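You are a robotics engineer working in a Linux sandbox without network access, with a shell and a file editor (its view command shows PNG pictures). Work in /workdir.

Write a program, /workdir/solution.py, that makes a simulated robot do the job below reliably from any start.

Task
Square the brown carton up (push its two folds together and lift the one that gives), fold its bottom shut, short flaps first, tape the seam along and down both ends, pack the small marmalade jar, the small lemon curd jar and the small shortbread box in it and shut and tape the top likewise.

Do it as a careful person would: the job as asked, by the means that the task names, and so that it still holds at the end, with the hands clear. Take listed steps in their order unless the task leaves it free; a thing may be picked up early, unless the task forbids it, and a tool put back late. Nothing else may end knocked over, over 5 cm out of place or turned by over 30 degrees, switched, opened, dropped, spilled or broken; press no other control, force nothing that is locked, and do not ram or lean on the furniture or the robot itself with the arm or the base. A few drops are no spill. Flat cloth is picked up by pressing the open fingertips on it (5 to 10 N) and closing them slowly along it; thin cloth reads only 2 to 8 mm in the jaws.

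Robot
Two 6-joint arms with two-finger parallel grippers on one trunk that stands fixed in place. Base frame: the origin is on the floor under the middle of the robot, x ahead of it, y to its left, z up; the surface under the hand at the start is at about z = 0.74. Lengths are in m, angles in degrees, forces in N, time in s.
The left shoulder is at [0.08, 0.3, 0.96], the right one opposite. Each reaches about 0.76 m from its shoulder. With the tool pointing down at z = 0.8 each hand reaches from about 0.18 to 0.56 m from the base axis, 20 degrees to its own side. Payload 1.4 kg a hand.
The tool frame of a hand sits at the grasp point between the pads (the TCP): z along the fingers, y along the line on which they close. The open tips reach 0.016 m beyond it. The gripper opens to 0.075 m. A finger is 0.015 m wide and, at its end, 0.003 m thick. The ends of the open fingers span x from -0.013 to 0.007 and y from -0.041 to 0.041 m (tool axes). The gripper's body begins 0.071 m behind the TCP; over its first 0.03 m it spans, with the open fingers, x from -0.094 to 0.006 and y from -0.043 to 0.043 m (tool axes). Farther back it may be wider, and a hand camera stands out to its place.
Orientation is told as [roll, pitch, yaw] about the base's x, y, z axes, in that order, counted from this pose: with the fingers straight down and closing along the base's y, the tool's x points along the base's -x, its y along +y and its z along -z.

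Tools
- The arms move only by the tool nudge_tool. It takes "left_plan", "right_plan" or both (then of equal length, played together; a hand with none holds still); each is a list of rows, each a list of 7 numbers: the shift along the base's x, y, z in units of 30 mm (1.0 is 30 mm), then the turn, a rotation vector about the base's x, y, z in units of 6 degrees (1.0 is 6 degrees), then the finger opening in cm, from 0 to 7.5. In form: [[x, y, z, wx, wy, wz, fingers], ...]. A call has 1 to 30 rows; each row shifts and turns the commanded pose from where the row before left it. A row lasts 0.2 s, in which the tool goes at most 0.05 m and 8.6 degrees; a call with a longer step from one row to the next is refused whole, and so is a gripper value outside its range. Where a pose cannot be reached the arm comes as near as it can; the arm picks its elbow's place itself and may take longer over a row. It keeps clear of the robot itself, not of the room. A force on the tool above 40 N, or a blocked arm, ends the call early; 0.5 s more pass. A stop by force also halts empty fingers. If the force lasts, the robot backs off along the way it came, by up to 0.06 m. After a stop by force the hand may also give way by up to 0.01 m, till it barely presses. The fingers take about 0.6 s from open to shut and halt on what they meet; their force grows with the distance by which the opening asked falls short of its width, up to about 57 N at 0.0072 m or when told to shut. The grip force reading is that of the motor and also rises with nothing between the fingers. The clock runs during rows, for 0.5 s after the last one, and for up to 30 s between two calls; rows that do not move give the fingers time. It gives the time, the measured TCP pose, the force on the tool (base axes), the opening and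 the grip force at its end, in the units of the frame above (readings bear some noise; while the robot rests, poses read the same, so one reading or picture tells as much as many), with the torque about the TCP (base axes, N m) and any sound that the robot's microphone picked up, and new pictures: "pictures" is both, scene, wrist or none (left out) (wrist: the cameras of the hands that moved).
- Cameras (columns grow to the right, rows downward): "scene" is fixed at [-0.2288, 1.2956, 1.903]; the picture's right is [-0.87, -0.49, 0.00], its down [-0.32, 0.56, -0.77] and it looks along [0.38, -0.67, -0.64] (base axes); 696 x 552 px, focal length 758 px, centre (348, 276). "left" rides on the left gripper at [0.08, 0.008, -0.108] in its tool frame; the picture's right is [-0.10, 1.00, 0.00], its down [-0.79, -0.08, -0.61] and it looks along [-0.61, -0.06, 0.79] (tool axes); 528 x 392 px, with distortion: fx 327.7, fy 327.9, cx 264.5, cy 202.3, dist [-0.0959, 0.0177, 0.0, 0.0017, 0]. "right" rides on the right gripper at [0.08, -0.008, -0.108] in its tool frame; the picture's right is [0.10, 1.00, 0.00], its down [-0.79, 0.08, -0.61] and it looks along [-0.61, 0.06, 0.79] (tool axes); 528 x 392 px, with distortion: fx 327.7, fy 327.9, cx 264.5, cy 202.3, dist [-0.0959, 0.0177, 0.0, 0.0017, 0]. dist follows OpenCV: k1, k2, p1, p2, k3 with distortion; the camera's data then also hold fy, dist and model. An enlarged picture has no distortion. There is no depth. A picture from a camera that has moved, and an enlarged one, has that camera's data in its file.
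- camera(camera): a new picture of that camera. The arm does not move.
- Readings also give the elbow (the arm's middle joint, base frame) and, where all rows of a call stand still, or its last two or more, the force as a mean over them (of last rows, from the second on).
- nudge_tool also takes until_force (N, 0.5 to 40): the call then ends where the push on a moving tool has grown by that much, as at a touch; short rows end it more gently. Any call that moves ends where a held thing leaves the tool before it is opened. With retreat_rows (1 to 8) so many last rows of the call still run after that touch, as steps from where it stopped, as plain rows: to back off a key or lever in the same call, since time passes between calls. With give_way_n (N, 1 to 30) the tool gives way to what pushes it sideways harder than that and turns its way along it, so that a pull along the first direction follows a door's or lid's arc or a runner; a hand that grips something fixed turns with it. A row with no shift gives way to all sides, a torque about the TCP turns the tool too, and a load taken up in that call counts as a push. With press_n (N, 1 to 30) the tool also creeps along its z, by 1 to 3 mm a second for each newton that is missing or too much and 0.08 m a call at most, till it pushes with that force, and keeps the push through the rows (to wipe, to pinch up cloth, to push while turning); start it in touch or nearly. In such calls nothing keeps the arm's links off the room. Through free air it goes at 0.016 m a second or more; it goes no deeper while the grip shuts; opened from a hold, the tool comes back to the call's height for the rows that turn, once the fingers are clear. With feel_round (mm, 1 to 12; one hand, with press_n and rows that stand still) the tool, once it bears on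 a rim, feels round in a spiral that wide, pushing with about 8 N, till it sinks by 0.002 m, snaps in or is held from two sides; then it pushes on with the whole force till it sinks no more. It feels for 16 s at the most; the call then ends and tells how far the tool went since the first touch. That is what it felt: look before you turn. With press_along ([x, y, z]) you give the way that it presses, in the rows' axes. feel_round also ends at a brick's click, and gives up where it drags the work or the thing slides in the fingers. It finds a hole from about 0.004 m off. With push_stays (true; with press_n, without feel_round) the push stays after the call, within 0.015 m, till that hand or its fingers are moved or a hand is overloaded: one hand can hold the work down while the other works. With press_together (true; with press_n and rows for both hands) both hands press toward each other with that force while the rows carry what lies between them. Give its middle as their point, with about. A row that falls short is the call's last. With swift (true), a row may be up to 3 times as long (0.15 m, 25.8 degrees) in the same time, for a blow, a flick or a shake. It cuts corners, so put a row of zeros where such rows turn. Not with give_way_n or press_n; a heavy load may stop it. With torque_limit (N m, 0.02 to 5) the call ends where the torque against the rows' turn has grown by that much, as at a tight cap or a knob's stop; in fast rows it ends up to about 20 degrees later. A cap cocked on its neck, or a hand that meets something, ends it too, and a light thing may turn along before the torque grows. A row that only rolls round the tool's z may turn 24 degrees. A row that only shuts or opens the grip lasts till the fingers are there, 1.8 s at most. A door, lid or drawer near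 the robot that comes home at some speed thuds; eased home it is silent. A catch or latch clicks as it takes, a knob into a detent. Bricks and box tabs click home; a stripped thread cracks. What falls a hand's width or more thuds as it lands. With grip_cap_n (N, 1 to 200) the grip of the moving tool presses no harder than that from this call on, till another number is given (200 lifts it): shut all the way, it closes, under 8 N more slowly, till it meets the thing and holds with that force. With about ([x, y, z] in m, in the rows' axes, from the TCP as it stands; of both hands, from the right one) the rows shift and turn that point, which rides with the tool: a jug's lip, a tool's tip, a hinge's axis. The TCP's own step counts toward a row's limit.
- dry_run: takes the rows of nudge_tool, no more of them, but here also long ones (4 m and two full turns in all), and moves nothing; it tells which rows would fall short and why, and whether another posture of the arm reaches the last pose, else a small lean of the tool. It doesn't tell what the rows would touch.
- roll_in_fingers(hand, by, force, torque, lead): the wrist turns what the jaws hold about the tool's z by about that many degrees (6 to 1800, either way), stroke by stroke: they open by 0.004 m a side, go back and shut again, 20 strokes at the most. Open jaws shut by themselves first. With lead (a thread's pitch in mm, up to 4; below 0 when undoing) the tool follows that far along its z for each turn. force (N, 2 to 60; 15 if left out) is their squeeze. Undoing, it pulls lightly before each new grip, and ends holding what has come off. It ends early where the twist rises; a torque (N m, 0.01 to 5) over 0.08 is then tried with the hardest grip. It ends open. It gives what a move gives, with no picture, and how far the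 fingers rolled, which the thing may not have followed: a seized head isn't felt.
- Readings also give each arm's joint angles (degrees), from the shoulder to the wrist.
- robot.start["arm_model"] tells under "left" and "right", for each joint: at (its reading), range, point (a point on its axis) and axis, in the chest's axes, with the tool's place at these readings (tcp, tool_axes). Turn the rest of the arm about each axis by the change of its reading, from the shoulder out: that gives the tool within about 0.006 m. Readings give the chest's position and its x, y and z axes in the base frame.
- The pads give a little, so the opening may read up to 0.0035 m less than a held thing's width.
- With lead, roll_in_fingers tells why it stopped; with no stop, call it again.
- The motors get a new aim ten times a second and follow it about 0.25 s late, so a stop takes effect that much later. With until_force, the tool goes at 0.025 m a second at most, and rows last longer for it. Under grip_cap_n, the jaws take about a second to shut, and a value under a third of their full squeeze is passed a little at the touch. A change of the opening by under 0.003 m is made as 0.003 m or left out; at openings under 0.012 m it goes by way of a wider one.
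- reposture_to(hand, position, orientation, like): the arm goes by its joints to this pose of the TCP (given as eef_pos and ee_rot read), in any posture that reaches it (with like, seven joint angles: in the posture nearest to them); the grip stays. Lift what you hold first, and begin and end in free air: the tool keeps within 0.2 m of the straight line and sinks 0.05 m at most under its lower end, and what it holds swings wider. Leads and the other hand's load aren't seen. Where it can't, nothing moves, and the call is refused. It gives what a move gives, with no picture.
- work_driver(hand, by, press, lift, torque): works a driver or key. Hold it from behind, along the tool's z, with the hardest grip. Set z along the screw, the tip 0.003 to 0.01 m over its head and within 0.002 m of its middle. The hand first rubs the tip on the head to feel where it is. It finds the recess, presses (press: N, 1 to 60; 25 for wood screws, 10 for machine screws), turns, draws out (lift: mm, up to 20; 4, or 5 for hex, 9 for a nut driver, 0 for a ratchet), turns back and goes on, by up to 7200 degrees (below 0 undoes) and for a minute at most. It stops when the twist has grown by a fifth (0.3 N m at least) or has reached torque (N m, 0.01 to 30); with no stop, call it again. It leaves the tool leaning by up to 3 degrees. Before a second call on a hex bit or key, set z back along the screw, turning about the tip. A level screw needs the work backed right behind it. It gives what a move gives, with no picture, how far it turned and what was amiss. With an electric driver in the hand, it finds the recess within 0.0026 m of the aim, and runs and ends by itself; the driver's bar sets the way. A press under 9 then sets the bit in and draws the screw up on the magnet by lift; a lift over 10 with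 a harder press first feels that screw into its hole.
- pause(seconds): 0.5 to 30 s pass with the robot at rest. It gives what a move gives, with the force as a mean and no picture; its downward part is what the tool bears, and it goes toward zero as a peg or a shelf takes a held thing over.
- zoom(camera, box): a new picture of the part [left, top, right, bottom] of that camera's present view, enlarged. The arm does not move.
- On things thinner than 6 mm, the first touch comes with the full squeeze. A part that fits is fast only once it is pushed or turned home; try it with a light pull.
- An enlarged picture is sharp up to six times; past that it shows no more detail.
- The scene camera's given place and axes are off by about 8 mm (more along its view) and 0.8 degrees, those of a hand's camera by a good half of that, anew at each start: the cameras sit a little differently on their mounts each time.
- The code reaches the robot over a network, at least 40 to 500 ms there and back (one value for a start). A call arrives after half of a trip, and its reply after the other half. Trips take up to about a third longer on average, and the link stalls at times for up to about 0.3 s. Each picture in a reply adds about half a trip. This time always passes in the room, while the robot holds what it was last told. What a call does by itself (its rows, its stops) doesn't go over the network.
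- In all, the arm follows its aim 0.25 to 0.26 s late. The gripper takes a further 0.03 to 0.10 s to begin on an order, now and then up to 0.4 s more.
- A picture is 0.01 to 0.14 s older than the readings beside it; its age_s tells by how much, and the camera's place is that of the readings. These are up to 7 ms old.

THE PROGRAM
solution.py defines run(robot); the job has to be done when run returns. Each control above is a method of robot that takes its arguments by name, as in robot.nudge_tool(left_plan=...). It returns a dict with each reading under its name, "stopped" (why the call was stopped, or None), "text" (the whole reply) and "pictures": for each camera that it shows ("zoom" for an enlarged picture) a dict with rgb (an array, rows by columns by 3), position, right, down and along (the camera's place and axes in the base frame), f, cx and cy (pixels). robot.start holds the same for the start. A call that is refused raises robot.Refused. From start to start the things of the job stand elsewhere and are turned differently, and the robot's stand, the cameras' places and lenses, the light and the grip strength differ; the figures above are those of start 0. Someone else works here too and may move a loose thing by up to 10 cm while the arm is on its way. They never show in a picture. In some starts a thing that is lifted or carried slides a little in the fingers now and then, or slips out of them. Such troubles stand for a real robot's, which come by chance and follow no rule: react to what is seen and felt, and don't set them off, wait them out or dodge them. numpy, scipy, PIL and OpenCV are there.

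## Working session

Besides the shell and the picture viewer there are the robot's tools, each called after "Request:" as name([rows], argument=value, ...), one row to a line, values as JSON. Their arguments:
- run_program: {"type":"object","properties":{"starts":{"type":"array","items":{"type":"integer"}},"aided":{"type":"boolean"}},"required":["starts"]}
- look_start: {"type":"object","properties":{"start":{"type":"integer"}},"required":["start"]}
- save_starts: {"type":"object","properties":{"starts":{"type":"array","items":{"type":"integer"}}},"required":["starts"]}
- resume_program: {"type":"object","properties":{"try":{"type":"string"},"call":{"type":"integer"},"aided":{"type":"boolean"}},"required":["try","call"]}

Start 0 reads:
clock: 0.0
left_eef_pos: [0.2609, 0.3021, 0.959]
left_ee_rot: [0.9, -0.8, -0.5]
left_ft_force: [-1.1, -0.2, -1.0]
left_wrist_torque: [0.0, -0.03, -0.02]
left_gripper_width: 0.075
left_grasp_force: 0.0
left_joint angles: [0.2, -6.5, 0.0, 115.4, 70.3, 90.9, -0.3]
left_elbow: [0.0501, 0.2999, 1.2222]
right_eef_pos: [0.2697, 0.0141, 0.962]
right_ee_rot: [1.5, 0.3, 1.3]
right_ft_force: [-0.5, 0.2, 0.6]
right_wrist_torque: [-0.01, 0.0, 0.0]
right_gripper_width: 0.075
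right_grasp_force: 0.0
right_joint angles: [50.7, 29.2, 0.0, 71.9, 78.0, 88.8, 49.4]
right_elbow: [0.1542, -0.185, 1.1901]
chest position: [-0.0001, 0.0001, 0.9601]
chest axes: [[1.0, 0.0, 0.0], [0.0, 1.0, 0.0], [0.0, 0.0, 1.0]]
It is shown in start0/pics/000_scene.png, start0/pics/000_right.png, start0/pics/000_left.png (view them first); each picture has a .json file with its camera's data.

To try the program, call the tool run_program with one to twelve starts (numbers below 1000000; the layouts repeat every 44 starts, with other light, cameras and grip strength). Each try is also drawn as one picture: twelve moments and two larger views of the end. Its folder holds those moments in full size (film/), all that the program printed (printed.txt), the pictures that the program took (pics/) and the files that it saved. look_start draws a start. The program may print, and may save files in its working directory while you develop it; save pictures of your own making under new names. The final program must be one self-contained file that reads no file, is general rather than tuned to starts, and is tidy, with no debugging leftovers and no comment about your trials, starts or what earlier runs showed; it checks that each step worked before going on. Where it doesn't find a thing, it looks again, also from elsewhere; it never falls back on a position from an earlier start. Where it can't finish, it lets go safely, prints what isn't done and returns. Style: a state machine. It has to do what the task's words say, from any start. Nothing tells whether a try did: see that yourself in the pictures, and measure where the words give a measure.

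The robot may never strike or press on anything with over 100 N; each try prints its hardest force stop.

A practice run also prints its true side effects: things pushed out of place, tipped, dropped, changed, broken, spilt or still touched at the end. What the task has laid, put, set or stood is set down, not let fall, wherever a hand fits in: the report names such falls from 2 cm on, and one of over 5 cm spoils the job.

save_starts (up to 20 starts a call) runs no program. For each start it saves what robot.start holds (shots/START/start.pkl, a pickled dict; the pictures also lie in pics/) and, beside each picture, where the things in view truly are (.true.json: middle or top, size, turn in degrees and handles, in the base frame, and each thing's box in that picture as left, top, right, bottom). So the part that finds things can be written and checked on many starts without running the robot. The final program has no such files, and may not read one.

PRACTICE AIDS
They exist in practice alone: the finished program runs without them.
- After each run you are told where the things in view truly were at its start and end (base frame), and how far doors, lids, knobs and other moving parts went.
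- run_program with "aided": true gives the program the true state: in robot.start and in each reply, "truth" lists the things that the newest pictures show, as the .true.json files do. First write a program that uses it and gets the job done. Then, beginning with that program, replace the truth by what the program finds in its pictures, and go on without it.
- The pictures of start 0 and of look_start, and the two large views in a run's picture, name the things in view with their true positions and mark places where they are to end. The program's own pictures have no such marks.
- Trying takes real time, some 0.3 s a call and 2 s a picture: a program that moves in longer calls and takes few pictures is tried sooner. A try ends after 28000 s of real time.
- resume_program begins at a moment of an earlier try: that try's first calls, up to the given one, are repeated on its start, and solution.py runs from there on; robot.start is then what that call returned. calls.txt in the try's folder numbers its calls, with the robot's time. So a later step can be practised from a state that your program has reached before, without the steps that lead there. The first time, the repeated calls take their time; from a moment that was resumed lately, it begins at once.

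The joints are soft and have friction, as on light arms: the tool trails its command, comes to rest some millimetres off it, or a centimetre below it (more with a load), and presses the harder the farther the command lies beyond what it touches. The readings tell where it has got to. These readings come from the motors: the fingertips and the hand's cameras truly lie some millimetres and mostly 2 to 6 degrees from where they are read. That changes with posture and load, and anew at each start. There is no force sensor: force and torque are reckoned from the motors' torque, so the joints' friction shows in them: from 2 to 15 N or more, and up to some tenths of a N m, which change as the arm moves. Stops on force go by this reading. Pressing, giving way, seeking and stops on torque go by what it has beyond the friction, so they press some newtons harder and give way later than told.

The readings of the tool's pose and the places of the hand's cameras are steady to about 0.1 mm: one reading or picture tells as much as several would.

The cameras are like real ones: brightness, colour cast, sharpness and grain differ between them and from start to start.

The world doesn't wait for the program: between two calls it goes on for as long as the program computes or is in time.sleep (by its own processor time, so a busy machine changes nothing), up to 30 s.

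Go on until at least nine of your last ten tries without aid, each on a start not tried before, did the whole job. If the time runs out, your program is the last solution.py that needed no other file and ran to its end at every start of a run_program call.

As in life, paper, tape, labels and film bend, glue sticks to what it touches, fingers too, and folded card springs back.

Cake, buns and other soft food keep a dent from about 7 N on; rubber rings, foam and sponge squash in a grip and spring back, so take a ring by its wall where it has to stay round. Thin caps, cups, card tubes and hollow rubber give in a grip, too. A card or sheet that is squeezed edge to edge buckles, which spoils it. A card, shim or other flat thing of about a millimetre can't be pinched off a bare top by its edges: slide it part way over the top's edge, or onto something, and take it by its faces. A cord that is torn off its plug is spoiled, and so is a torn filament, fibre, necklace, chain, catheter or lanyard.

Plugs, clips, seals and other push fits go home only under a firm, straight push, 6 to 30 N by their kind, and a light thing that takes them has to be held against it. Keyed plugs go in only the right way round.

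```bash
cd /workdir; ls -laR . | head -50; cat start0/pics/*.json; nproc; free -g; python3 -V; pip list 2>/dev/null
```

```text
.:
total 16
drwxr-xr-x  4 agent agent 4096 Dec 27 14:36 .
drwxr-xr-x 22 root  root  4096 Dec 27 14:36 ..
drwxr-xr-x  2 agent agent 4096 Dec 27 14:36 pics
drwxr-xr-x  3 agent agent 4096 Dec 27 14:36 start0

./pics:
total 8
drwxr-xr-x 2 agent agent 4096 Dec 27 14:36 .
drwxr-xr-x 4 agent agent 4096 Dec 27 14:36 ..

./start0:
total 12
drwxr-xr-x 3 agent agent 4096 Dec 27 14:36 .
drwxr-xr-x 4 agent agent 4096 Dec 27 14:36 ..
drwxr-xr-x 2 agent agent 4096 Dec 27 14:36 pics

./start0/pics:
total 1036
drwxr-xr-x 2 agent agent   4096 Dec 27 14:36 .
drwxr-xr-x 3 agent agent   4096 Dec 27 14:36 ..
-rw-r--r-- 1 agent agent    272 Jan  1  1970 000_left.json
-rw-r--r-- 1 agent agent 277443 Jan  1  1970 000_left.png
-rw-r--r-- 1 agent agent    273 Jan  1  1970 000_right.json
-rw-r--r-- 1 agent agent 230620 Jan  1  1970 000_right.png
-rw-r--r-- 1 agent agent    199 Jan  1  1970 000_scene.json
-rw-r--r-- 1 agent agent 526918 Jan  1  1970 000_scene.png
{"position": [0.179, 0.3085, 1.0664], "right": [0.1056, 0.9943, 0.0167], "down": [0.7769, -0.093, 0.6228], "along": [0.6207, -0.0528, -0.7823], "f": 327.7, "cx": 264.5, "cy": 202.3, "fy": 327.9, "dist": [-0.0959, 0.0177, 0.0, 0.0017, 0], "model": "radial", "age_s": 0.035}{"position": [0.1906, 0.0023, 1.0704], "right": [-0.1188, 0.9926, 0.0255], "down": [0.7888, 0.0787, 0.6096], "along": [0.6031, 0.0926, -0.7923], "f": 327.7, "cx": 264.5, "cy": 202.3, "fy": 327.9, "dist": [-0.0959, 0.0177, 0.0, 0.0017, 0], "model": "radial", "age_s": 0.031}{"position": [-0.2288, 1.2956, 1.903], "right": [-0.8713, -0.4907, 0.0], "down": [-0.3159, 0.5609, -0.7652], "along": [0.3755, -0.6667, -0.6438], "f": 758.3, "cx": 348.0, "cy": 276.0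, "age_s": 0.043}2
               total        used        free      shared  buff/cache   available
Mem:               3           0           3           0           0           3
Swap:              0           0           0
Python 3.13.15
```

View /workdir/start0/pics/000_scene.png

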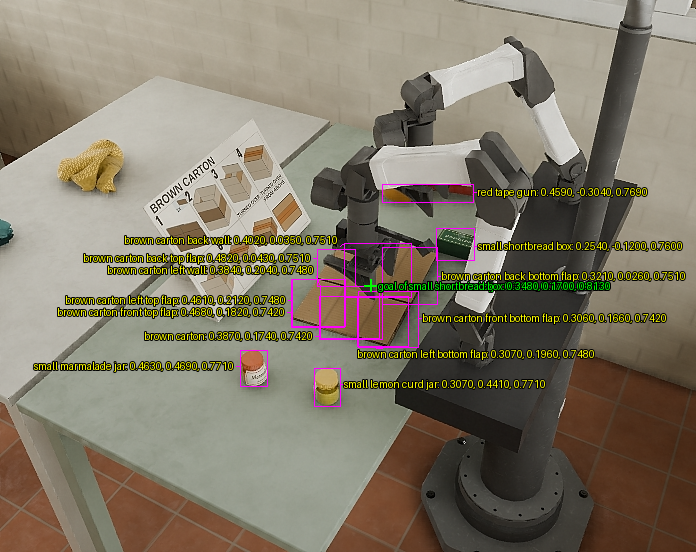

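View /workdir/start0/pics/000_right.png

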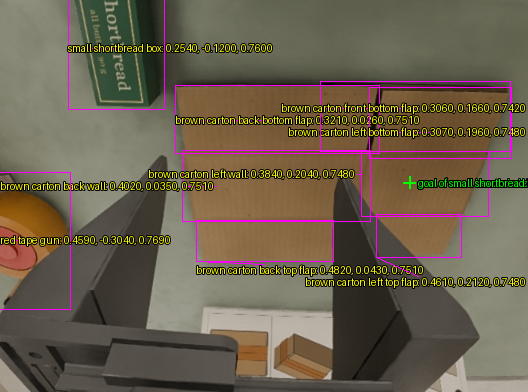

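View /workdir/start0/pics/000_left.png

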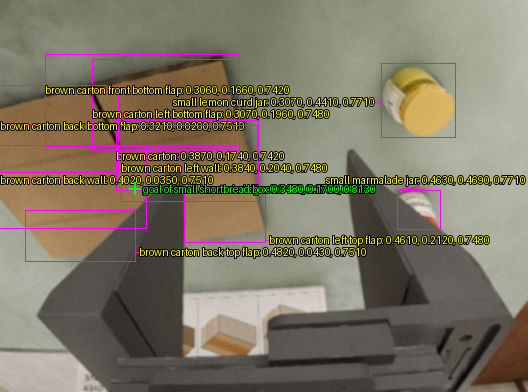

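Request:
save_starts(starts=[0,1,2,3,4,5,6,7,8,9,10,11,12,13,14,15,16,17,18,19])

```text
shots/0: start.pkl, pics/000_scene.true.json, pics/000_right.true.json, pics/000_left.true.json
shots/1: start.pkl, pics/000_scene.true.json, pics/000_right.true.json, pics/000_left.true.json
shots/2: start.pkl, pics/000_scene.true.json, pics/000_right.true.json, pics/000_left.true.json
shots/3: start.pkl, pics/000_scene.true.json, pics/000_right.true.json, pics/000_left.true.json
shots/4: start.pkl, pics/000_scene.true.json, pics/000_right.true.json, pics/000_left.true.json
shots/5: start.pkl, pics/000_scene.true.json, pics/000_right.true.json, pics/000_left.true.json
shots/6: start.pkl, pics/000_scene.true.json, pics/000_right.true.json, pics/000_left.true.json
shots/7: start.pkl, pics/000_scene.true.json, pics/000_right.true.json, pics/000_left.true.json
shots/8: start.pkl, pics/000_scene.true.json, pics/000_right.true.json, pics/000_left.true.json
shots/9: start.pkl, pics/000_scene.true.json, pics/000_right.true.json, pics/000_left.true.json
shots/10: start.pkl, pics/000_scene.true.json, pics/000_right.true.json, pics/000_left.true.json
shots/11: start.pkl, pics/000_scene.true.json, pics/000_right.true.json, pics/000_left.true.json
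shots/12: start.pkl, pics/000_scene.true.json, pics/000_right.true.json, pics/000_left.true.json
shots/13: start.pkl, pics/000_scene.true.json, pics/000_right.true.json, pics/000_left.true.json
shots/14: start.pkl, pics/000_scene.true.json, pics/000_right.true.json, pics/000_left.true.json
shots/15: start.pkl, pics/000_scene.true.json, pics/000_right.true.json, pics/000_left.true.json
shots/16: start.pkl, pics/000_scene.true.json, pics/000_right.true.json, pics/000_left.true.json
shots/17: start.pkl, pics/000_scene.true.json, pics/000_right.true.json, pics/000_left.true.json
shots/18: start.pkl, pics/000_scene.true.json, pics/000_right.true.json, pics/000_left.true.json
shots/19: start.pkl, pics/000_scene.true.json, pics/000_right.true.json, pics/000_left.true.json
```

```bash
cd /workdir; ls shots/0 shots/0/pics; cat shots/0/pics/000_scene.true.json; echo; python3 -c "
import pickle
s=pickle.load(open('shots/0/start.pkl','rb'))
for k,v in s.items():
    if k=='pictures':
        for c,p in v.items(): print(c,{a:(b if a!='rgb' else b.shape) for a,b in p.items()})
    else: print(k,':',v)
"
```

```text
shots/0:
pics
start.pkl

shots/0/pics:
000_left.json
000_left.png
000_left.true.json
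000_right.json
000_right.png
000_right.true.json
000_scene.json
000_scene.png
000_scene.true.json
{"time_s": 0.0, "things": [{"name": "brown carton", "centre": [0.387, 0.174, 0.742], "size": [0.2, 0.091, 0.004], "yaw": -84.0, "tilt": 0, "foot_top_z": [0.74, 0.743], "box": [319, 296, 382, 339]}, {"name": "small marmalade jar", "centre": [0.463, 0.469, 0.771], "size": [0.052, 0.052, 0.062], "yaw": -96.0, "tilt": 0, "foot_top_z": [0.74, 0.802], "box": [240, 350, 267, 386]}, {"name": "brown carton inside", "top": [0.348, 0.17, 0.813], "size": [0.188, 0.128], "yaw": -84.0}, {"name": "small lemon curd jar", "centre": [0.307, 0.441, 0.771], "size": [0.052, 0.052, 0.062], "yaw": 56.0, "tilt": 0, "foot_top_z": [0.74, 0.802], "box": [314, 368, 340, 406]}, {"name": "small shortbread box", "centre": [0.254, -0.12, 0.76], "size": [0.11, 0.05, 0.04], "yaw": 3.0, "tilt": 0, "foot_top_z": [0.74, 0.78], "box": [436, 228, 474, 260]}, {"name": "brown carton back bottom flap", "centre": [0.321, 0.026, 0.751], "handles": [[0.297, -0.009, 0.751]], "moves": "turns", "axis": [0.1, -0.99, 0.0], "pivot": [0.356, 0.03, 0.751], "now": 0.0, "shut_open": [90.0, 0.0], "box": [382, 247, 437, 304]}, {"name": "brown carton left bottom flap", "centre": [0.307, 0.196, 0.748], "handles": [[0.282, 0.171, 0.749]], "moves": "turns", "axis": [0.1, -0.99, 0.03], "pivot": [0.343, 0.2, 0.748], "now": 0.0, "shut_open": [90.0, 0.0], "box": [357, 296, 408, 346]}, {"name": "brown carton back wall", "centre": [0.402, 0.035, 0.751], "moves": "turns", "axis": [-0.99, -0.1, 0.0], "pivot": [0.412, -0.065, 0.749], "now": 178.0, "shut_open": [90.0, 0.0], "box": [344, 243, 411, 297]}, {"name": "brown carton front bottom flap", "centre": [0.306, 0.166, 0.742], "handles": [[0.276, 0.195, 0.742]], "moves": "turns", "axis": [-0.1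, 0.99, 0.0], "pivot": [0.342, 0.169, 0.742], "now": 0.0, "shut_open": [90.0, 0.0], "box": [358, 291, 418, 347]}, {"name": "brown carton left wall", "centre": [0.384, 0.204, 0.748], "moves": "turns", "axis": [-0.99, -0.1, 0.0], "pivot": [0.391, 0.134, 0.749], "now": 2.0, "shut_open": [90.0, 0.0], "box": [320, 286, 379, 338]}, {"name": "brown carton back top flap", "centre": [0.482, 0.043, 0.751], "handles": [[0.51, 0.046, 0.751]], "moves": "turns", "axis": [-0.1, 0.99, 0.0], "pivot": [0.447, 0.039, 0.751], "now": 0.0, "shut_open": [90.0, 0.0], "box": [317, 249, 355, 286]}, {"name": "brown carton left top flap", "centre": [0.461, 0.212, 0.748], "handles": [[0.488, 0.214, 0.748]], "moves": "turns", "axis": [-0.1, 0.99, -0.03], "pivot": [0.426, 0.208, 0.748], "now": 0.0, "shut_open": [90.0, 0.0], "box": [292, 279, 345, 326]}, {"name": "brown carton front top flap", "centre": [0.468, 0.182, 0.742], "handles": [[0.495, 0.185, 0.742]], "moves": "turns", "axis": [0.1, -0.99, 0.0], "pivot": [0.433, 0.179, 0.742], "now": 0.0, "shut_open": [90.0, 0.0], "box": [291, 279, 344, 327]}, {"name": "red tape gun", "centre": [0.459, -0.304, 0.769], "size": [0.307, 0.125, 0.058], "yaw": 12.0, "tilt": 0, "foot_top_z": [0.74, 0.798], "handles": [[0.372, -0.34, 0.769]], "box": [382, 184, 473, 202]}]}
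stopped : None
text : clock: 0.0
left_eef_pos: [0.2609, 0.3021, 0.959]
left_ee_rot: [0.9, -0.8, -0.5]
left_ft_force: [-1.1, -0.2, -1.0]
left_wrist_torque: [0.0, -0.03, -0.02]
left_gripper_width: 0.075
left_grasp_force: 0.0
left_joint angles: [0.2, -6.5, 0.0, 115.4, 70.3, 90.9, -0.3]
left_elbow: [0.0501, 0.2999, 1.2222]
right_eef_pos: [0.2697, 0.0141, 0.962]
right_ee_rot: [1.5, 0.3, 1.3]
right_ft_force: [-0.5, 0.2, 0.6]
right_wrist_torque: [-0.01, 0.0, 0.0]
right_gripper_width: 0.075
right_grasp_force: 0.0
right_joint angles: [50.7, 29.2, 0.0, 71.9, 78.0, 88.8, 49.4]
right_elbow: [0.1542, -0.185, 1.1901]
chest position: [-0.0001, 0.0001, 0.9601]
chest axes: [[1.0, 0.0, 0.0], [0.0, 1.0, 0.0], [0.0, 0.0, 1.0]]
clock : 0.0
left_eef_pos : [0.2609, 0.3021, 0.959]
left_ee_rot : [0.9, -0.8, -0.5]
left_ft_force : [-1.1, -0.2, -1.0]
left_wrist_torque : [0.0, -0.03, -0.02]
left_gripper_width : 0.075
left_grasp_force : 0.0
left_joint angles : [0.2, -6.5, 0.0, 115.4, 70.3, 90.9, -0.3]
left_elbow : [0.0501, 0.2999, 1.2222]
right_eef_pos : [0.2697, 0.0141, 0.962]
right_ee_rot : [1.5, 0.3, 1.3]
right_ft_force : [-0.5, 0.2, 0.6]
right_wrist_torque : [-0.01, 0.0, 0.0]
right_gripper_width : 0.075
right_grasp_force : 0.0
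right_joint angles : [50.7, 29.2, 0.0, 71.9, 78.0, 88.8, 49.4]
right_elbow : [0.1542, -0.185, 1.1901]
chest position : [-0.0001, 0.0001, 0.9601]
chest axes : [[1.0, 0.0, 0.0], [0.0, 1.0, 0.0], [0.0, 0.0, 1.0]]
scene {'position': array([-0.2288,  1.2956,  1.903 ]), 'right': array([-0.8713, -0.4907,  0.    ]), 'down': array([-0.3159,  0.5609, -0.7652]), 'along': array([ 0.3755, -0.6667, -0.6438]), 'f': 758.3, 'cx': 348.0, 'cy': 276.0, 'age_s': 0.043, 'rgb': (552, 696, 3)}
right {'position': array([0.1906, 0.0023, 1.0704]), 'right': array([-0.1188,  0.9926,  0.0255]), 'down': array([0.7888, 0.0787, 0.6096]), 'along': array([ 0.6031,  0.0926, -0.7923]), 'f': 327.7, 'cx': 264.5, 'cy': 202.3, 'fy': 327.9, 'dist': array([-0.0959,  0.0177,  0.    ,  0.0017,  0.    ]), 'model': 'radial', 'age_s': 0.031, 'rgb': (392, 528, 3)}
left {'position': array([0.179 , 0.3085, 1.0664]), 'right': array([0.1056, 0.9943, 0.0167]), 'down': array([ 0.7769, -0.093 ,  0.6228]), 'along': array([ 0.6207, -0.0528, -0.7823]), 'f': 327.7, 'cx': 264.5, 'cy': 202.3, 'fy': 327.9, 'dist': array([-0.0959,  0.0177,  0.    ,  0.0017,  0.    ]), 'model': 'radial', 'age_s': 0.035, 'rgb': (392, 528, 3)}
arm_model : {'left': {'at': [0.16, -6.5, 0.0, 115.36, 70.32, 90.89, -0.3], 'range': [[-148.0, 173.0], [-88.0, 118.0], [0.0, 0.0], [2.0, 175.0], [-88.0, 88.0], [2.0, 178.0], [-118.0, 118.0]], 'point': [[0.06, 0.3, -0.0409], [0.08, 0.2999, 0.0], [0.08, 0.2999, 0.0], [0.0501, 0.3, 0.2623], [0.3014, 0.2993, 0.2399], [0.3419, 0.2992, 0.1665], [0.3029, 0.2999, 0.1306]], 'axis': [[0.0, 0.0, -1.0], [0.0027, 1.0, 0.0], [0.0, 0.0, 0.0], [0.0027, 1.0, 0.0], [0.0027, 1.0, 0.0], [0.9999, -0.0027, 0.0143], [-0.0144, -0.0156, 0.9998]], 'slides': [False, False, False, False, False, False, False], 'tcp': [0.2608, 0.3023, -0.001],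 'tool_axes': [[-0.9999, 0.008, -0.0142], [0.0078, 0.9998, 0.0157], [0.0144, 0.0156, -0.9998]]}, 'right': {'at': [50.67, 29.21, 0.0, 71.9, 78.01, 88.79, 49.42], 'range': [[-148.0, 173.0], [-88.0, 118.0], [0.0, 0.0], [2.0, 175.0], [-88.0, 88.0], [2.0, 178.0], [-118.0, 118.0]], 'point': [[0.06, -0.3, -0.0409], [0.0727, -0.2845, 0.0], [0.0727, -0.2845, 0.0], [0.1543, -0.1849, 0.2304], [0.314, 0.01, 0.2421], [0.3398, 0.0415, 0.1687], [0.3145, 0.0118, 0.1328]], 'axis': [[0.0, 0.0, 1.0], [-0.7735, 0.6338, 0.0], [0.0, 0.0, 0.0], [-0.7735, 0.6338, 0.0], [-0.7735, 0.6338, 0.0], [-0.6337, -0.7734, -0.0153], [-0.0066, 0.0252, -0.9997]], 'slides': [False, False, False, False, False, False, False], 'tcp': [0.2697, 0.0141, 0.0021], 'tool_axes': [[-0.9997, -0.022, 0.0061], [-0.0218, 0.9994, 0.0254], [-0.0066, 0.0252, -0.9997]]}}
```

Request:
save_starts(starts=[20,21,22,23,24,25,26,27,28,29,30,31,32,33,34,35,36,37,38,39])

```text
shots/20: start.pkl, pics/000_scene.true.json, pics/000_right.true.json, pics/000_left.true.json
shots/21: start.pkl, pics/000_scene.true.json, pics/000_right.true.json, pics/000_left.true.json
shots/22: start.pkl, pics/000_scene.true.json, pics/000_right.true.json, pics/000_left.true.json
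shots/23: start.pkl, pics/000_scene.true.json, pics/000_right.true.json, pics/000_left.true.json
shots/24: start.pkl, pics/000_scene.true.json, pics/000_right.true.json, pics/000_left.true.json
shots/25: start.pkl, pics/000_scene.true.json, pics/000_right.true.json, pics/000_left.true.json
shots/26: start.pkl, pics/000_scene.true.json, pics/000_right.true.json, pics/000_left.true.json
shots/27: start.pkl, pics/000_scene.true.json, pics/000_right.true.json, pics/000_left.true.json
shots/28: start.pkl, pics/000_scene.true.json, pics/000_right.true.json, pics/000_left.true.json
shots/29: start.pkl, pics/000_scene.true.json, pics/000_right.true.json, pics/000_left.true.json
shots/30: start.pkl, pics/000_scene.true.json, pics/000_right.true.json, pics/000_left.true.json
shots/31: start.pkl, pics/000_scene.true.json, pics/000_right.true.json, pics/000_left.true.json
shots/32: start.pkl, pics/000_scene.true.json, pics/000_right.true.json, pics/000_left.true.json
shots/33: start.pkl, pics/000_scene.true.json, pics/000_right.true.json, pics/000_left.true.json
shots/34: start.pkl, pics/000_scene.true.json, pics/000_right.true.json, pics/000_left.true.json
shots/35: start.pkl, pics/000_scene.true.json, pics/000_right.true.json, pics/000_left.true.json
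shots/36: start.pkl, pics/000_scene.true.json, pics/000_right.true.json, pics/000_left.true.json
shots/37: start.pkl, pics/000_scene.true.json, pics/000_right.true.json, pics/000_left.true.json
shots/38: start.pkl, pics/000_scene.true.json, pics/000_right.true.json, pics/000_left.true.json
shots/39: start.pkl, pics/000_scene.true.json, pics/000_right.true.json, pics/000_left.true.json
```

Request:
save_starts(starts=[40,41,42,43,44,45,46,47])

```text
shots/40: start.pkl, pics/000_scene.true.json, pics/000_right.true.json, pics/000_left.true.json
shots/41: start.pkl, pics/000_scene.true.json, pics/000_right.true.json, pics/000_left.true.json
shots/42: start.pkl, pics/000_scene.true.json, pics/000_right.true.json, pics/000_left.true.json
shots/43: start.pkl, pics/000_scene.true.json, pics/000_right.true.json, pics/000_left.true.json
shots/44: start.pkl, pics/000_scene.true.json, pics/000_right.true.json, pics/000_left.true.json
shots/45: start.pkl, pics/000_scene.true.json, pics/000_right.true.json, pics/000_left.true.json
shots/46: start.pkl, pics/000_scene.true.json, pics/000_right.true.json, pics/000_left.true.json
shots/47: start.pkl, pics/000_scene.true.json, pics/000_right.true.json, pics/000_left.true.json
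```

```bash
cd /workdir; mkdir -p tools view; cat > tools/sum.py <<'E'
import json,pickle,sys,numpy as np
for i in range(48):
    try: T=json.load(open(f'shots/{i}/pics/000_scene.true.json'))['things']
    except: continue
    s=pickle.load(open(f'shots/{i}/start.pkl','rb'))
    o=f'{i:2d} '
    for t in T:
        if 'flap' in t['name'] or 'wall' in t['name']: continue
        c=t.get('centre',t.get('top'))
        o+=f"| {t['name'].replace('small ','').replace('brown ','')[:13]} {c[0]:.3f} {c[1]:.3f} {c[2]:.3f} y{t['yaw']:.0f} "
    print(o)
    print('     ',[(t['name'],t['size']) for t in T if 'size' in t][:8] if i<4 else '', s['left_eef_pos'],s['right_eef_pos'],s['chest position'],s['pictures']['scene']['position'], s['pictures']['scene']['f'])
E
python3 tools/sum.py
```

```text
 0 | carton 0.387 0.174 0.742 y-84 | marmalade jar 0.463 0.469 0.771 y-96 | carton inside 0.348 0.170 0.813 y-84 | lemon curd ja 0.307 0.441 0.771 y56 | shortbread bo 0.254 -0.120 0.760 y3 | red tape gun 0.459 -0.304 0.769 y12 
      [('brown carton', [0.2, 0.091, 0.004]), ('small marmalade jar', [0.052, 0.052, 0.062]), ('brown carton inside', [0.188, 0.128]), ('small lemon curd jar', [0.052, 0.052, 0.062]), ('small shortbread box', [0.11, 0.05, 0.04]), ('red tape gun', [0.307, 0.125, 0.058])] [0.2609, 0.3021, 0.959] [0.2697, 0.0141, 0.962] [-0.0001, 0.0001, 0.9601] [-0.2288  1.2956  1.903 ] 758.3
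 1 | carton 0.401 -0.012 0.742 y-84 | marmalade jar 0.409 0.287 0.771 y-55 | carton inside 0.362 -0.016 0.813 y-84 | lemon curd ja 0.566 0.194 0.771 y-45 | shortbread bo 0.426 -0.307 0.760 y155 | red tape gun 0.443 -0.441 0.769 y3 
      [('brown carton', [0.2, 0.091, 0.004]), ('small marmalade jar', [0.052, 0.052, 0.062]), ('brown carton inside', [0.188, 0.128]), ('small lemon curd jar', [0.052, 0.052, 0.062]), ('small shortbread box', [0.11, 0.05, 0.04]), ('red tape gun', [0.307, 0.125, 0.058])] [0.2586, 0.4697, 1.0204] [0.3068, -0.1294, 0.9591] [0.0001, -0.0002, 0.9599] [0.1221 0.7763 1.8922] 758.3
 2 | carton 0.297 0.119 0.742 y-80 | marmalade jar 0.463 0.412 0.771 y-5 | carton inside 0.258 0.112 0.813 y-80 | lemon curd ja 0.306 0.409 0.771 y-149 | shortbread bo 0.487 -0.150 0.760 y170 | red tape gun 0.407 -0.318 0.769 y9 | carton leafle 0.682 0.189 0.873 y-95 
      [('brown carton', [0.2, 0.091, 0.004]), ('small marmalade jar', [0.052, 0.052, 0.062]), ('brown carton inside', [0.188, 0.128]), ('small lemon curd jar', [0.052, 0.052, 0.062]), ('small shortbread box', [0.11, 0.05, 0.04]), ('red tape gun', [0.307, 0.125, 0.058]), ('carton leaflet', [0.42, 0.193, 0.265])] [0.287, 0.2741, 0.9588] [0.2708, -0.0125, 0.9612] [-0.0002, -0.0, 0.9599] [0.0732 0.839  1.3271] 643.4
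 3 | carton 0.426 0.203 0.742 y-119 | marmalade jar 0.474 0.395 0.771 y69 | carton inside 0.391 0.222 0.813 y-119 | lemon curd ja 0.268 0.471 0.771 y-119 | shortbread bo 0.291 -0.136 0.760 y32 
      [('brown carton', [0.2, 0.091, 0.004]), ('small marmalade jar', [0.052, 0.052, 0.062]), ('brown carton inside', [0.188, 0.128]), ('small lemon curd jar', [0.052, 0.052, 0.062]), ('small shortbread box', [0.11, 0.05, 0.04])] [0.3058, 0.4257, 0.9588] [0.2695, 0.0107, 0.9606] [-0.0001, 0.0, 0.9601] [-0.4447  0.8866  2.1752] 758.3
 4 | marmalade jar 0.590 0.251 0.771 y116 | carton inside 0.397 0.168 0.813 y-120 | lemon curd ja 0.446 0.413 0.771 y69 | shortbread bo 0.340 -0.199 0.760 y159 | red tape gun 0.425 -0.360 0.769 y10 
       [0.2817, 0.2755, 1.0022] [0.2719, -0.0172, 0.9851] [-0.0, 0.0002, 0.9601] [0.2632 0.1427 1.7539] 686.5
 5 | carton 0.409 0.027 0.742 y-108 | marmalade jar 0.412 0.291 0.771 y4 | carton inside 0.371 0.039 0.813 y-108 | lemon curd ja 0.606 0.209 0.771 y-21 | shortbread bo 0.539 -0.320 0.760 y8 
       [0.2438, 0.4818, 1.0296] [0.3205, -0.0927, 0.9601] [0.0, 0.0001, 0.9601] [0.3458 0.7123 1.5685] 756.7
 6 | carton 0.400 0.184 0.742 y-76 | marmalade jar 0.262 0.316 0.771 y-128 | carton inside 0.362 0.174 0.813 y-76 | lemon curd ja 0.536 0.283 0.771 y-78 | shortbread bo 0.450 -0.167 0.760 y-5 | red tape gun 0.368 -0.348 0.769 y-14 
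       [0.301, 0.2613, 0.9977] [0.2717, -0.0282, 0.96] [-0.0001, -0.0, 0.9601] [0.068  0.8899 1.6445] 758.3
 7 | carton 0.492 0.096 0.742 y-99 | marmalade jar 0.422 0.268 0.771 y118 | carton inside 0.453 0.103 0.813 y-99 | lemon curd ja 0.428 0.371 0.771 y71 | shortbread bo 0.447 -0.220 0.760 y152 
       [0.3407, 0.2997, 0.9831] [0.269, -0.0231, 0.9609] [0.0001, 0.0, 0.96] [0.3167 1.0706 1.6738] 758.3
 8 | carton 0.379 0.066 0.742 y-78 | marmalade jar 0.578 0.084 0.771 y-59 | carton inside 0.341 0.058 0.813 y-78 | lemon curd ja 0.444 0.236 0.771 y-20 | shortbread bo 0.443 -0.227 0.760 y-9 | red tape gun 0.444 -0.361 0.769 y6 | carton leafle 0.757 0.042 0.873 y-88 
       [0.3514, 0.1789, 0.9588] [0.2579, -0.08, 1.011] [-0.0, -0.0001, 0.96] [-0.0916  1.1548  1.8481] 758.3
 9 | carton 0.443 0.049 0.742 y-73 | marmalade jar 0.467 0.238 0.771 y-171 | carton inside 0.405 0.038 0.813 y-73 | lemon curd ja 0.672 0.221 0.771 y75 | shortbread bo 0.444 -0.255 0.760 y-123 | red tape gun 0.496 -0.435 0.769 y9 
       [0.3429, 0.1969, 0.9601] [0.3126, -0.1235, 0.9817] [0.0001, -0.0001, 0.9601] [0.4714 0.6216 1.4627] 677.5
10 | carton 0.440 0.080 0.742 y-89 | marmalade jar 0.542 0.333 0.771 y-133 | carton inside 0.400 0.079 0.813 y-89 | lemon curd ja 0.637 -0.038 0.771 y111 | shortbread bo 0.524 -0.236 0.760 y161 | red tape gun 0.561 -0.406 0.769 y3 
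       [0.3034, 0.1469, 0.9584] [0.2752, -0.4378, 0.9557] [-0.0, 0.0002, 0.96] [0.0922 0.6602 1.3477] 740.6
11 | carton 0.394 0.125 0.742 y-54 | marmalade jar 0.345 0.339 0.771 y153 | carton inside 0.362 0.102 0.813 y-54 | lemon curd ja 0.450 0.312 0.771 y-79 | shortbread bo 0.413 -0.202 0.760 y2 | red tape gun 0.398 -0.358 0.769 y6 
       [0.3096, 0.2473, 0.9594] [0.2698, -0.0124, 0.9616] [0.0, -0.0, 0.9598] [-0.0798  1.2052  1.8814] 758.3
12 | carton 0.393 0.183 0.742 y-102 | marmalade jar 0.415 0.424 0.771 y104 | carton inside 0.354 0.191 0.813 y-102 | lemon curd ja 0.696 0.320 0.771 y-48 | shortbread bo 0.445 -0.199 0.760 y0 
       [0.2884, 0.3462, 0.9977] [0.2687, 0.0109, 0.962] [-0.0, -0.0001, 0.9601] [ 0.342  -0.5906  1.3891] 581.6
13 | carton 0.380 0.044 0.742 y-83 | marmalade jar 0.598 0.292 0.771 y4 | carton inside 0.341 0.040 0.813 y-83 | lemon curd ja 0.467 0.208 0.771 y117 | shortbread bo 0.625 -0.110 0.760 y-59 
       [0.2829, 0.5691, 0.9612] [0.2685, -0.0417, 0.9607] [-0.0002, 0.0, 0.96] [ 0.1752 -0.4777  1.4635] 581.4
14 | carton 0.282 0.063 0.742 y-118 | marmalade jar 0.257 0.288 0.771 y12 | carton inside 0.247 0.082 0.813 y-118 | lemon curd ja 0.375 0.282 0.771 y-25 | shortbread bo 0.470 -0.231 0.760 y-174 | carton leafle 0.610 0.063 0.873 y-107 | red tape gun 0.426 -0.386 0.769 y9 
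       [0.3004, 0.2584, 1.0288] [0.2727, -0.0255, 0.9596] [0.0001, -0.0001, 0.96] [0.032  1.0129 1.5241] 758.3
15 | carton 0.425 0.136 0.742 y-92 | marmalade jar 0.275 0.383 0.771 y147 | carton inside 0.385 0.137 0.813 y-92 | lemon curd ja 0.324 0.295 0.771 y2 | shortbread bo 0.463 -0.169 0.760 y-167 | red tape gun 0.365 -0.359 0.769 y15 | carton leafle 0.686 0.135 0.873 y-95 
       [0.2781, 0.2857, 1.0084] [0.2687, 0.0175, 0.9613] [-0.0001, -0.0001, 0.96] [0.1502 1.0389 1.5665] 758.3
16 | carton 0.411 0.088 0.742 y-77 | marmalade jar 0.510 0.266 0.771 y65 | carton inside 0.372 0.079 0.813 y-77 | lemon curd ja 0.318 0.324 0.771 y-93 | shortbread bo 0.473 -0.183 0.760 y16 | red tape gun 0.402 -0.329 0.769 y6 
       [0.3022, 0.2505, 0.9915] [0.269, -0.0116, 0.9616] [0.0002, 0.0001, 0.9601] [ 0.1568 -0.5653  1.4422] 758.3
17 | carton 0.421 0.073 0.742 y-95 | marmalade jar 0.397 0.376 0.771 y36 | carton inside 0.382 0.076 0.813 y-95 | lemon curd ja 0.524 0.442 0.771 y104 | shortbread bo 0.574 -0.130 0.760 y68 | red tape gun 0.532 -0.289 0.769 y3 
       [0.313, 0.2412, 0.9587] [0.2678, -0.0361, 0.9613] [-0.0, -0.0001, 0.96] [0.0117 1.2561 1.9472] 758.3
18 | carton 0.460 0.029 0.742 y-100 | marmalade jar 0.550 0.348 0.771 y109 | carton inside 0.421 0.036 0.813 y-100 | lemon curd ja 0.578 0.225 0.771 y-159 | shortbread bo 0.412 -0.310 0.760 y3 
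       [0.2406, 0.4854, 0.9553] [0.2694, -0.0601, 0.958] [-0.0001, -0.0, 0.96] [ 0.0639 -0.5663  1.4187] 588.2
19 | carton 0.388 0.148 0.742 y-102 | marmalade jar 0.229 0.238 0.771 y144 | carton inside 0.349 0.156 0.813 y-102 | lemon curd ja 0.420 0.381 0.771 y175 | shortbread bo 0.263 -0.132 0.760 y28 
       [0.2619, 0.3009, 1.0231] [0.268, 0.0373, 0.9623] [0.0002, -0.0, 0.96] [0.1687 0.8164 1.3637] 758.3
20 | carton 0.334 0.076 0.742 y14 | marmalade jar 0.594 0.362 0.771 y-142 | carton inside 0.344 0.037 0.813 y14 | lemon curd ja 0.434 0.258 0.771 y128 | shortbread bo 0.416 -0.138 0.760 y-28 
       [0.2628, 0.5842, 0.9607] [0.2714, -0.044, 0.9605] [-0.0, -0.0002, 0.96] [ 0.2103 -0.559   1.3359] 758.3
21 | carton 0.471 0.171 0.742 y-95 | marmalade jar 0.314 0.392 0.771 y164 | carton inside 0.432 0.174 0.813 y-95 | lemon curd ja 0.425 0.383 0.771 y36 | shortbread bo 0.462 -0.140 0.760 y178 | red tape gun 0.473 -0.269 0.769 y8 
       [0.2743, 0.3299, 1.0093] [0.2705, -0.016, 0.9607] [-0.0001, 0.0003, 0.9601] [0.3147 0.6735 1.5445] 758.3
22 | carton 0.257 -0.041 0.742 y-74 | marmalade jar 0.359 0.289 0.771 y-126 | carton inside 0.219 -0.052 0.813 y-74 | lemon curd ja 0.229 0.152 0.771 y9 | shortbread bo 0.391 -0.356 0.760 y-140 | carton leafle 0.571 -0.010 0.873 y-95 | red tape gun 0.290 -0.527 0.769 y7 
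       [0.2553, 0.0968, 1.0072] [0.3039, -0.1347, 0.9934] [0.0, -0.0, 0.9599] [0.0656 0.6504 1.4058] 758.3
23 | carton 0.383 0.051 0.742 y-101 | marmalade jar 0.387 0.211 0.771 y160 | carton inside 0.344 0.059 0.813 y-101 | lemon curd ja 0.571 0.239 0.771 y-113 | shortbread bo 0.329 -0.359 0.760 y-12 | carton leafle 0.709 -0.195 0.873 y-99 
       [0.3012, 0.145, 0.9582] [0.3212, -0.0781, 0.9595] [0.0001, 0.0001, 0.96] [-0.1206  1.2402  1.7505] 758.3
24 | carton 0.378 0.080 0.742 y-116 | marmalade jar 0.377 0.327 0.771 y139 | carton inside 0.342 0.098 0.813 y-116 | lemon curd ja 0.540 0.264 0.771 y88 | shortbread bo 0.452 -0.197 0.760 y3 
       [0.2855, 0.2708, 0.9577] [0.2636, -0.0592, 0.9595] [0.0001, 0.0, 0.9601] [ 0.2131 -0.5822  1.4066] 624.1
25 | carton 0.410 -0.030 0.742 y-90 | marmalade jar 0.587 0.060 0.771 y61 | carton inside 0.370 -0.030 0.813 y-90 | lemon curd ja 0.494 0.149 0.771 y-113 | shortbread bo 0.355 -0.333 0.760 y-170 
       [0.3106, 0.1209, 0.9595] [0.2967, -0.1532, 1.0062] [-0.0, 0.0001, 0.9601] [ 0.1915 -0.7009  1.3725] 653.0
26 | carton 0.403 0.130 0.742 y-82 | marmalade jar 0.553 0.285 0.771 y23 | carton inside 0.364 0.124 0.813 y-82 | lemon curd ja 0.429 0.298 0.771 y-111 | shortbread bo 0.532 -0.201 0.760 y28 | red tape gun 0.527 -0.346 0.769 y0 
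       [0.321, 0.2314, 0.9581] [0.2659, -0.0458, 0.9594] [0.0001, -0.0, 0.9597] [0.234  0.17   1.7416] 536.9
27 | carton 0.352 -0.003 0.742 y-74 | marmalade jar 0.388 0.201 0.771 y151 | carton inside 0.314 -0.014 0.813 y-74 | lemon curd ja 0.492 0.214 0.771 y-9 | shortbread bo 0.516 -0.332 0.760 y16 | red tape gun 0.434 -0.467 0.769 y6 | carton leafle 0.689 0.018 0.873 y-89 
       [0.3054, 0.135, 0.9582] [0.3048, -0.1314, 0.9597] [-0.0001, -0.0001, 0.96] [ 0.1074 -0.1167  1.7118] 645.9
28 | carton 0.342 0.054 0.742 y-88 | marmalade jar 0.284 0.220 0.771 y-126 | carton inside 0.302 0.053 0.813 y-88 | lemon curd ja 0.636 0.265 0.771 y124 | shortbread bo 0.364 -0.276 0.760 y1 | carton leafle 0.603 -0.019 0.873 y-95 
       [0.3364, 0.2116, 0.9581] [0.2666, -0.0436, 0.9595] [0.0, 0.0001, 0.9601] [-0.2705  1.0778  1.9791] 758.3
29 | carton 0.406 -0.091 0.742 y-14 | marmalade jar 0.455 0.123 0.771 y-119 | carton inside 0.396 -0.129 0.813 y-14 | lemon curd ja 0.590 0.207 0.771 y-41 | shortbread bo 0.445 -0.327 0.760 y15 | red tape gun 0.537 -0.508 0.769 y13 
       [0.2828, 0.4289, 0.9813] [0.3173, -0.2381, 0.9921] [0.0, -0.0, 0.9597] [0.1174 0.4665 1.6111] 738.7
30 | carton 0.451 0.100 0.742 y-86 | marmalade jar 0.287 0.268 0.771 y1 | carton inside 0.411 0.097 0.813 y-86 | lemon curd ja 0.365 0.270 0.771 y-97 | shortbread bo 0.373 -0.211 0.760 y-45 | carton leafle 0.708 0.068 0.873 y-90 | red tape gun 0.347 -0.426 0.769 y4 
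       [0.3293, 0.2235, 0.9593] [0.268, -0.0194, 0.9622] [0.0001, -0.0001, 0.9601] [0.1883 0.5994 1.4653] 758.3
31 | carton 0.352 -0.046 0.742 y-93 | marmalade jar 0.389 0.181 0.771 y90 | carton inside 0.313 -0.044 0.813 y-93 | lemon curd ja 0.298 0.232 0.771 y-176 | shortbread bo 0.355 -0.345 0.760 y178 
       [0.309, 0.1227, 0.9599] [0.3026, -0.1387, 0.9602] [0.0002, -0.0001, 0.9601] [ 0.1642 -0.7918  1.2095] 639.1
32 | carton 0.504 0.071 0.742 y-95 | marmalade jar 0.372 0.251 0.771 y22 | carton inside 0.465 0.074 0.813 y-95 | lemon curd ja 0.586 0.306 0.771 y-133 | shortbread bo 0.507 -0.218 0.760 y-27 
       [0.2946, 0.1648, 1.0071] [0.2703, -0.0584, 0.9584] [-0.0001, -0.0, 0.9602] [0.3504 0.6607 1.4097] 725.7
33 | carton 0.446 0.007 0.742 y-108 | marmalade jar 0.656 0.193 0.771 y-144 | carton inside 0.409 0.020 0.813 y-108 | lemon curd ja 0.550 0.205 0.771 y54 | shortbread bo 0.550 -0.314 0.760 y-168 
       [0.2531, 0.4675, 1.0075] [0.3019, -0.1401, 0.9604] [0.0, -0.0, 0.9601] [ 0.3391 -0.6941  1.4188] 597.5
34 | carton 0.297 0.253 0.742 y-78 | marmalade jar 0.447 0.391 0.771 y-84 | carton inside 0.258 0.245 0.813 y-78 | lemon curd ja 0.269 0.426 0.771 y154 | shortbread bo 0.285 -0.059 0.760 y86 | carton leafle 0.638 0.051 0.873 y-97 | red tape gun 0.361 -0.318 0.769 y6 
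       [0.2902, 0.4513, 0.9609] [0.2679, 0.0494, 0.9624] [0.0001, -0.0, 0.9599] [0.0567 0.9663 1.7863] 758.3
35 | marmalade jar 0.363 0.164 0.771 y-16 | carton inside 0.488 0.023 0.813 y179 | lemon curd ja 0.460 0.199 0.771 y-126 | shortbread bo 0.360 -0.222 0.760 y-8 | red tape gun 0.416 -0.478 0.769 y3 
       [0.3449, 0.1995, 0.96] [0.3184, -0.1021, 0.9609] [-0.0001, -0.0001, 0.9599] [ 0.1926 -0.618   1.3252] 684.0
36 | carton 0.312 0.156 0.742 y-113 | marmalade jar 0.311 0.326 0.771 y-103 | carton inside 0.275 0.172 0.813 y-113 | lemon curd ja 0.399 0.312 0.771 y89 | shortbread bo 0.264 -0.156 0.760 y9 | carton leafle 0.564 0.003 0.873 y-104 | red tape gun 0.343 -0.364 0.769 y25 
       [0.3037, 0.4214, 1.0211] [0.2712, 0.0191, 0.9606] [0.0001, 0.0001, 0.9601] [-0.2377 -0.24    1.4015] 733.0
37 | carton 0.473 0.024 0.742 y-78 | marmalade jar 0.383 0.315 0.771 y-141 | carton inside 0.434 0.015 0.813 y-78 | lemon curd ja 0.433 0.210 0.771 y114 | shortbread bo 0.391 -0.301 0.760 y-21 
       [0.2986, 0.153, 0.9972] [0.3167, -0.1022, 0.9598] [0.0001, -0.0001, 0.96] [0.0656 0.9243 1.5578] 758.3
38 | carton 0.447 0.233 0.742 y-85 | marmalade jar 0.429 0.451 0.771 y63 | carton inside 0.408 0.229 0.813 y-85 | lemon curd ja 0.630 0.340 0.771 y-139 | shortbread bo 0.436 -0.116 0.760 y-19 
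       [0.277, 0.3122, 0.9593] [0.2707, 0.0134, 0.9613] [0.0001, -0.0001, 0.9601] [0.2267 0.7898 1.423 ] 704.9
39 | carton 0.400 0.142 0.742 y-80 | marmalade jar 0.564 0.276 0.771 y-147 | carton inside 0.361 0.135 0.813 y-80 | lemon curd ja 0.572 0.383 0.771 y-107 | shortbread bo 0.393 -0.169 0.760 y167 
       [0.3268, 0.3445, 0.9581] [0.2692, -0.0289, 0.9605] [-0.0001, 0.0001, 0.9602] [0.2879 0.7394 1.4645] 705.5
40 | carton 0.372 0.139 0.742 y-84 | marmalade jar 0.262 0.376 0.771 y-23 | carton inside 0.333 0.135 0.813 y-84 | lemon curd ja 0.436 0.335 0.771 y-41 | shortbread bo 0.305 -0.160 0.760 y-2 | red tape gun 0.392 -0.285 0.769 y7 | carton leafle 0.665 0.206 0.873 y-85 
       [0.2731, 0.2899, 0.957] [0.2705, 0.0039, 0.9845] [0.0002, -0.0001, 0.9599] [0.0373 0.7334 1.3058] 694.7
41 | carton 0.387 -0.005 0.742 y-119 | marmalade jar 0.379 0.167 0.771 y100 | carton inside 0.353 0.014 0.813 y-119 | lemon curd ja 0.411 0.306 0.771 y168 | shortbread bo 0.430 -0.305 0.760 y21 
       [0.2544, 0.4764, 0.9906] [0.3171, -0.1011, 0.9593] [0.0001, 0.0002, 0.96] [ 0.2402 -0.6194  1.4553] 538.8
42 | marmalade jar 0.276 0.180 0.771 y59 | carton inside 0.354 0.001 0.813 y-174 | lemon curd ja 0.420 0.161 0.771 y-120 | shortbread bo 0.261 -0.284 0.760 y50 | carton leafle 0.628 0.016 0.873 y-85 | red tape gun 0.304 -0.479 0.769 y-4 
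       [0.2617, 0.4604, 1.0037] [0.3531, -0.1768, 0.9597] [0.0001, -0.0001, 0.96] [0.1123 0.0195 1.7767] 701.7
43 | carton 0.333 -0.040 0.742 y-107 | marmalade jar 0.285 0.186 0.771 y20 | carton inside 0.295 -0.028 0.813 y-107 | lemon curd ja 0.445 0.275 0.771 y46 | shortbread bo 0.291 -0.343 0.760 y-2 | carton leafle 0.636 -0.005 0.873 y-96 | red tape gun 0.442 -0.524 0.769 y-4 
       [0.3062, 0.1286, 0.9829] [0.3007, -0.1455, 0.9595] [0.0, 0.0001, 0.96] [0.0461 0.9249 1.5952] 758.3
44 | carton 0.387 0.174 0.742 y-84 | marmalade jar 0.463 0.469 0.771 y-96 | carton inside 0.348 0.170 0.813 y-84 | lemon curd ja 0.307 0.441 0.771 y56 | shortbread bo 0.254 -0.120 0.760 y3 | red tape gun 0.459 -0.304 0.769 y12 
       [0.2902, 0.4003, 1.0026] [0.2681, 0.0468, 0.9616] [0.0, -0.0001, 0.96] [-0.7114  1.4376  2.219 ] 758.3
45 | carton 0.401 -0.012 0.742 y-84 | marmalade jar 0.409 0.287 0.771 y-55 | carton inside 0.362 -0.016 0.813 y-84 | lemon curd ja 0.566 0.194 0.771 y-45 | shortbread bo 0.426 -0.307 0.760 y155 | red tape gun 0.443 -0.441 0.769 y3 
       [0.26, 0.0967, 1.0025] [0.3027, -0.1409, 0.959] [0.0, 0.0, 0.9599] [0.3113 0.5363 1.5049] 649.4
46 | carton 0.297 0.119 0.742 y-80 | marmalade jar 0.463 0.412 0.771 y-5 | carton inside 0.258 0.112 0.813 y-80 | lemon curd ja 0.306 0.409 0.771 y-149 | shortbread bo 0.487 -0.150 0.760 y170 | red tape gun 0.407 -0.318 0.769 y9 
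       [0.31, 0.4261, 0.9593] [0.2691, -0.0037, 0.9614] [-0.0001, -0.0, 0.9601] [0.0883 0.0768 1.7407] 623.3
47 | carton 0.426 0.203 0.742 y-119 | marmalade jar 0.474 0.395 0.771 y69 | carton inside 0.391 0.222 0.813 y-119 | lemon curd ja 0.268 0.471 0.771 y-119 | shortbread bo 0.291 -0.136 0.760 y32 | red tape gun 0.452 -0.288 0.769 y5 
       [0.2473, 0.3765, 0.9583] [0.2708, 0.0312, 0.9596] [-0.0001, -0.0001, 0.9599] [0.1044 0.7579 1.5437] 674.7
```

```bash
cd /workdir; cat > tools/mont.py <<'E'
import pickle,sys,numpy as np,cv2
def mont(ims,cols,path,labels=None):
    h=max(i.shape[0] for i in ims);w=max(i.shape[1] for i in ims)
    rows=(len(ims)+cols-1)//cols
    M=np.zeros((rows*h,cols*w,3),np.uint8)
    for k,i in enumerate(ims):
        i=np.ascontiguousarray(i.copy())
        if labels: cv2.putText(i,str(labels[k]),(5,22),cv2.FONT_HERSHEY_SIMPLEX,0.7,(255,255,0),2)
        M[k//cols*h:k//cols*h+i.shape[0],k%cols*w:k%cols*w+i.shape[1]]=i
    cv2.imwrite(path,M[...,::-1])
if __name__=='__main__':
    ids=[int(a) for a in sys.argv[3:]]
    ims=[pickle.load(open(f'shots/{i}/start.pkl','rb'))['pictures'][sys.argv[1]]['rgb'] for i in ids]
    mont(ims,3,sys.argv[2],ids)
E
python3 tools/mont.py scene view/a.png 1 2 3 4 5 6; python3 tools/mont.py scene view/b.png 20 29 35 42 14 22
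```

```text
(no output)
```

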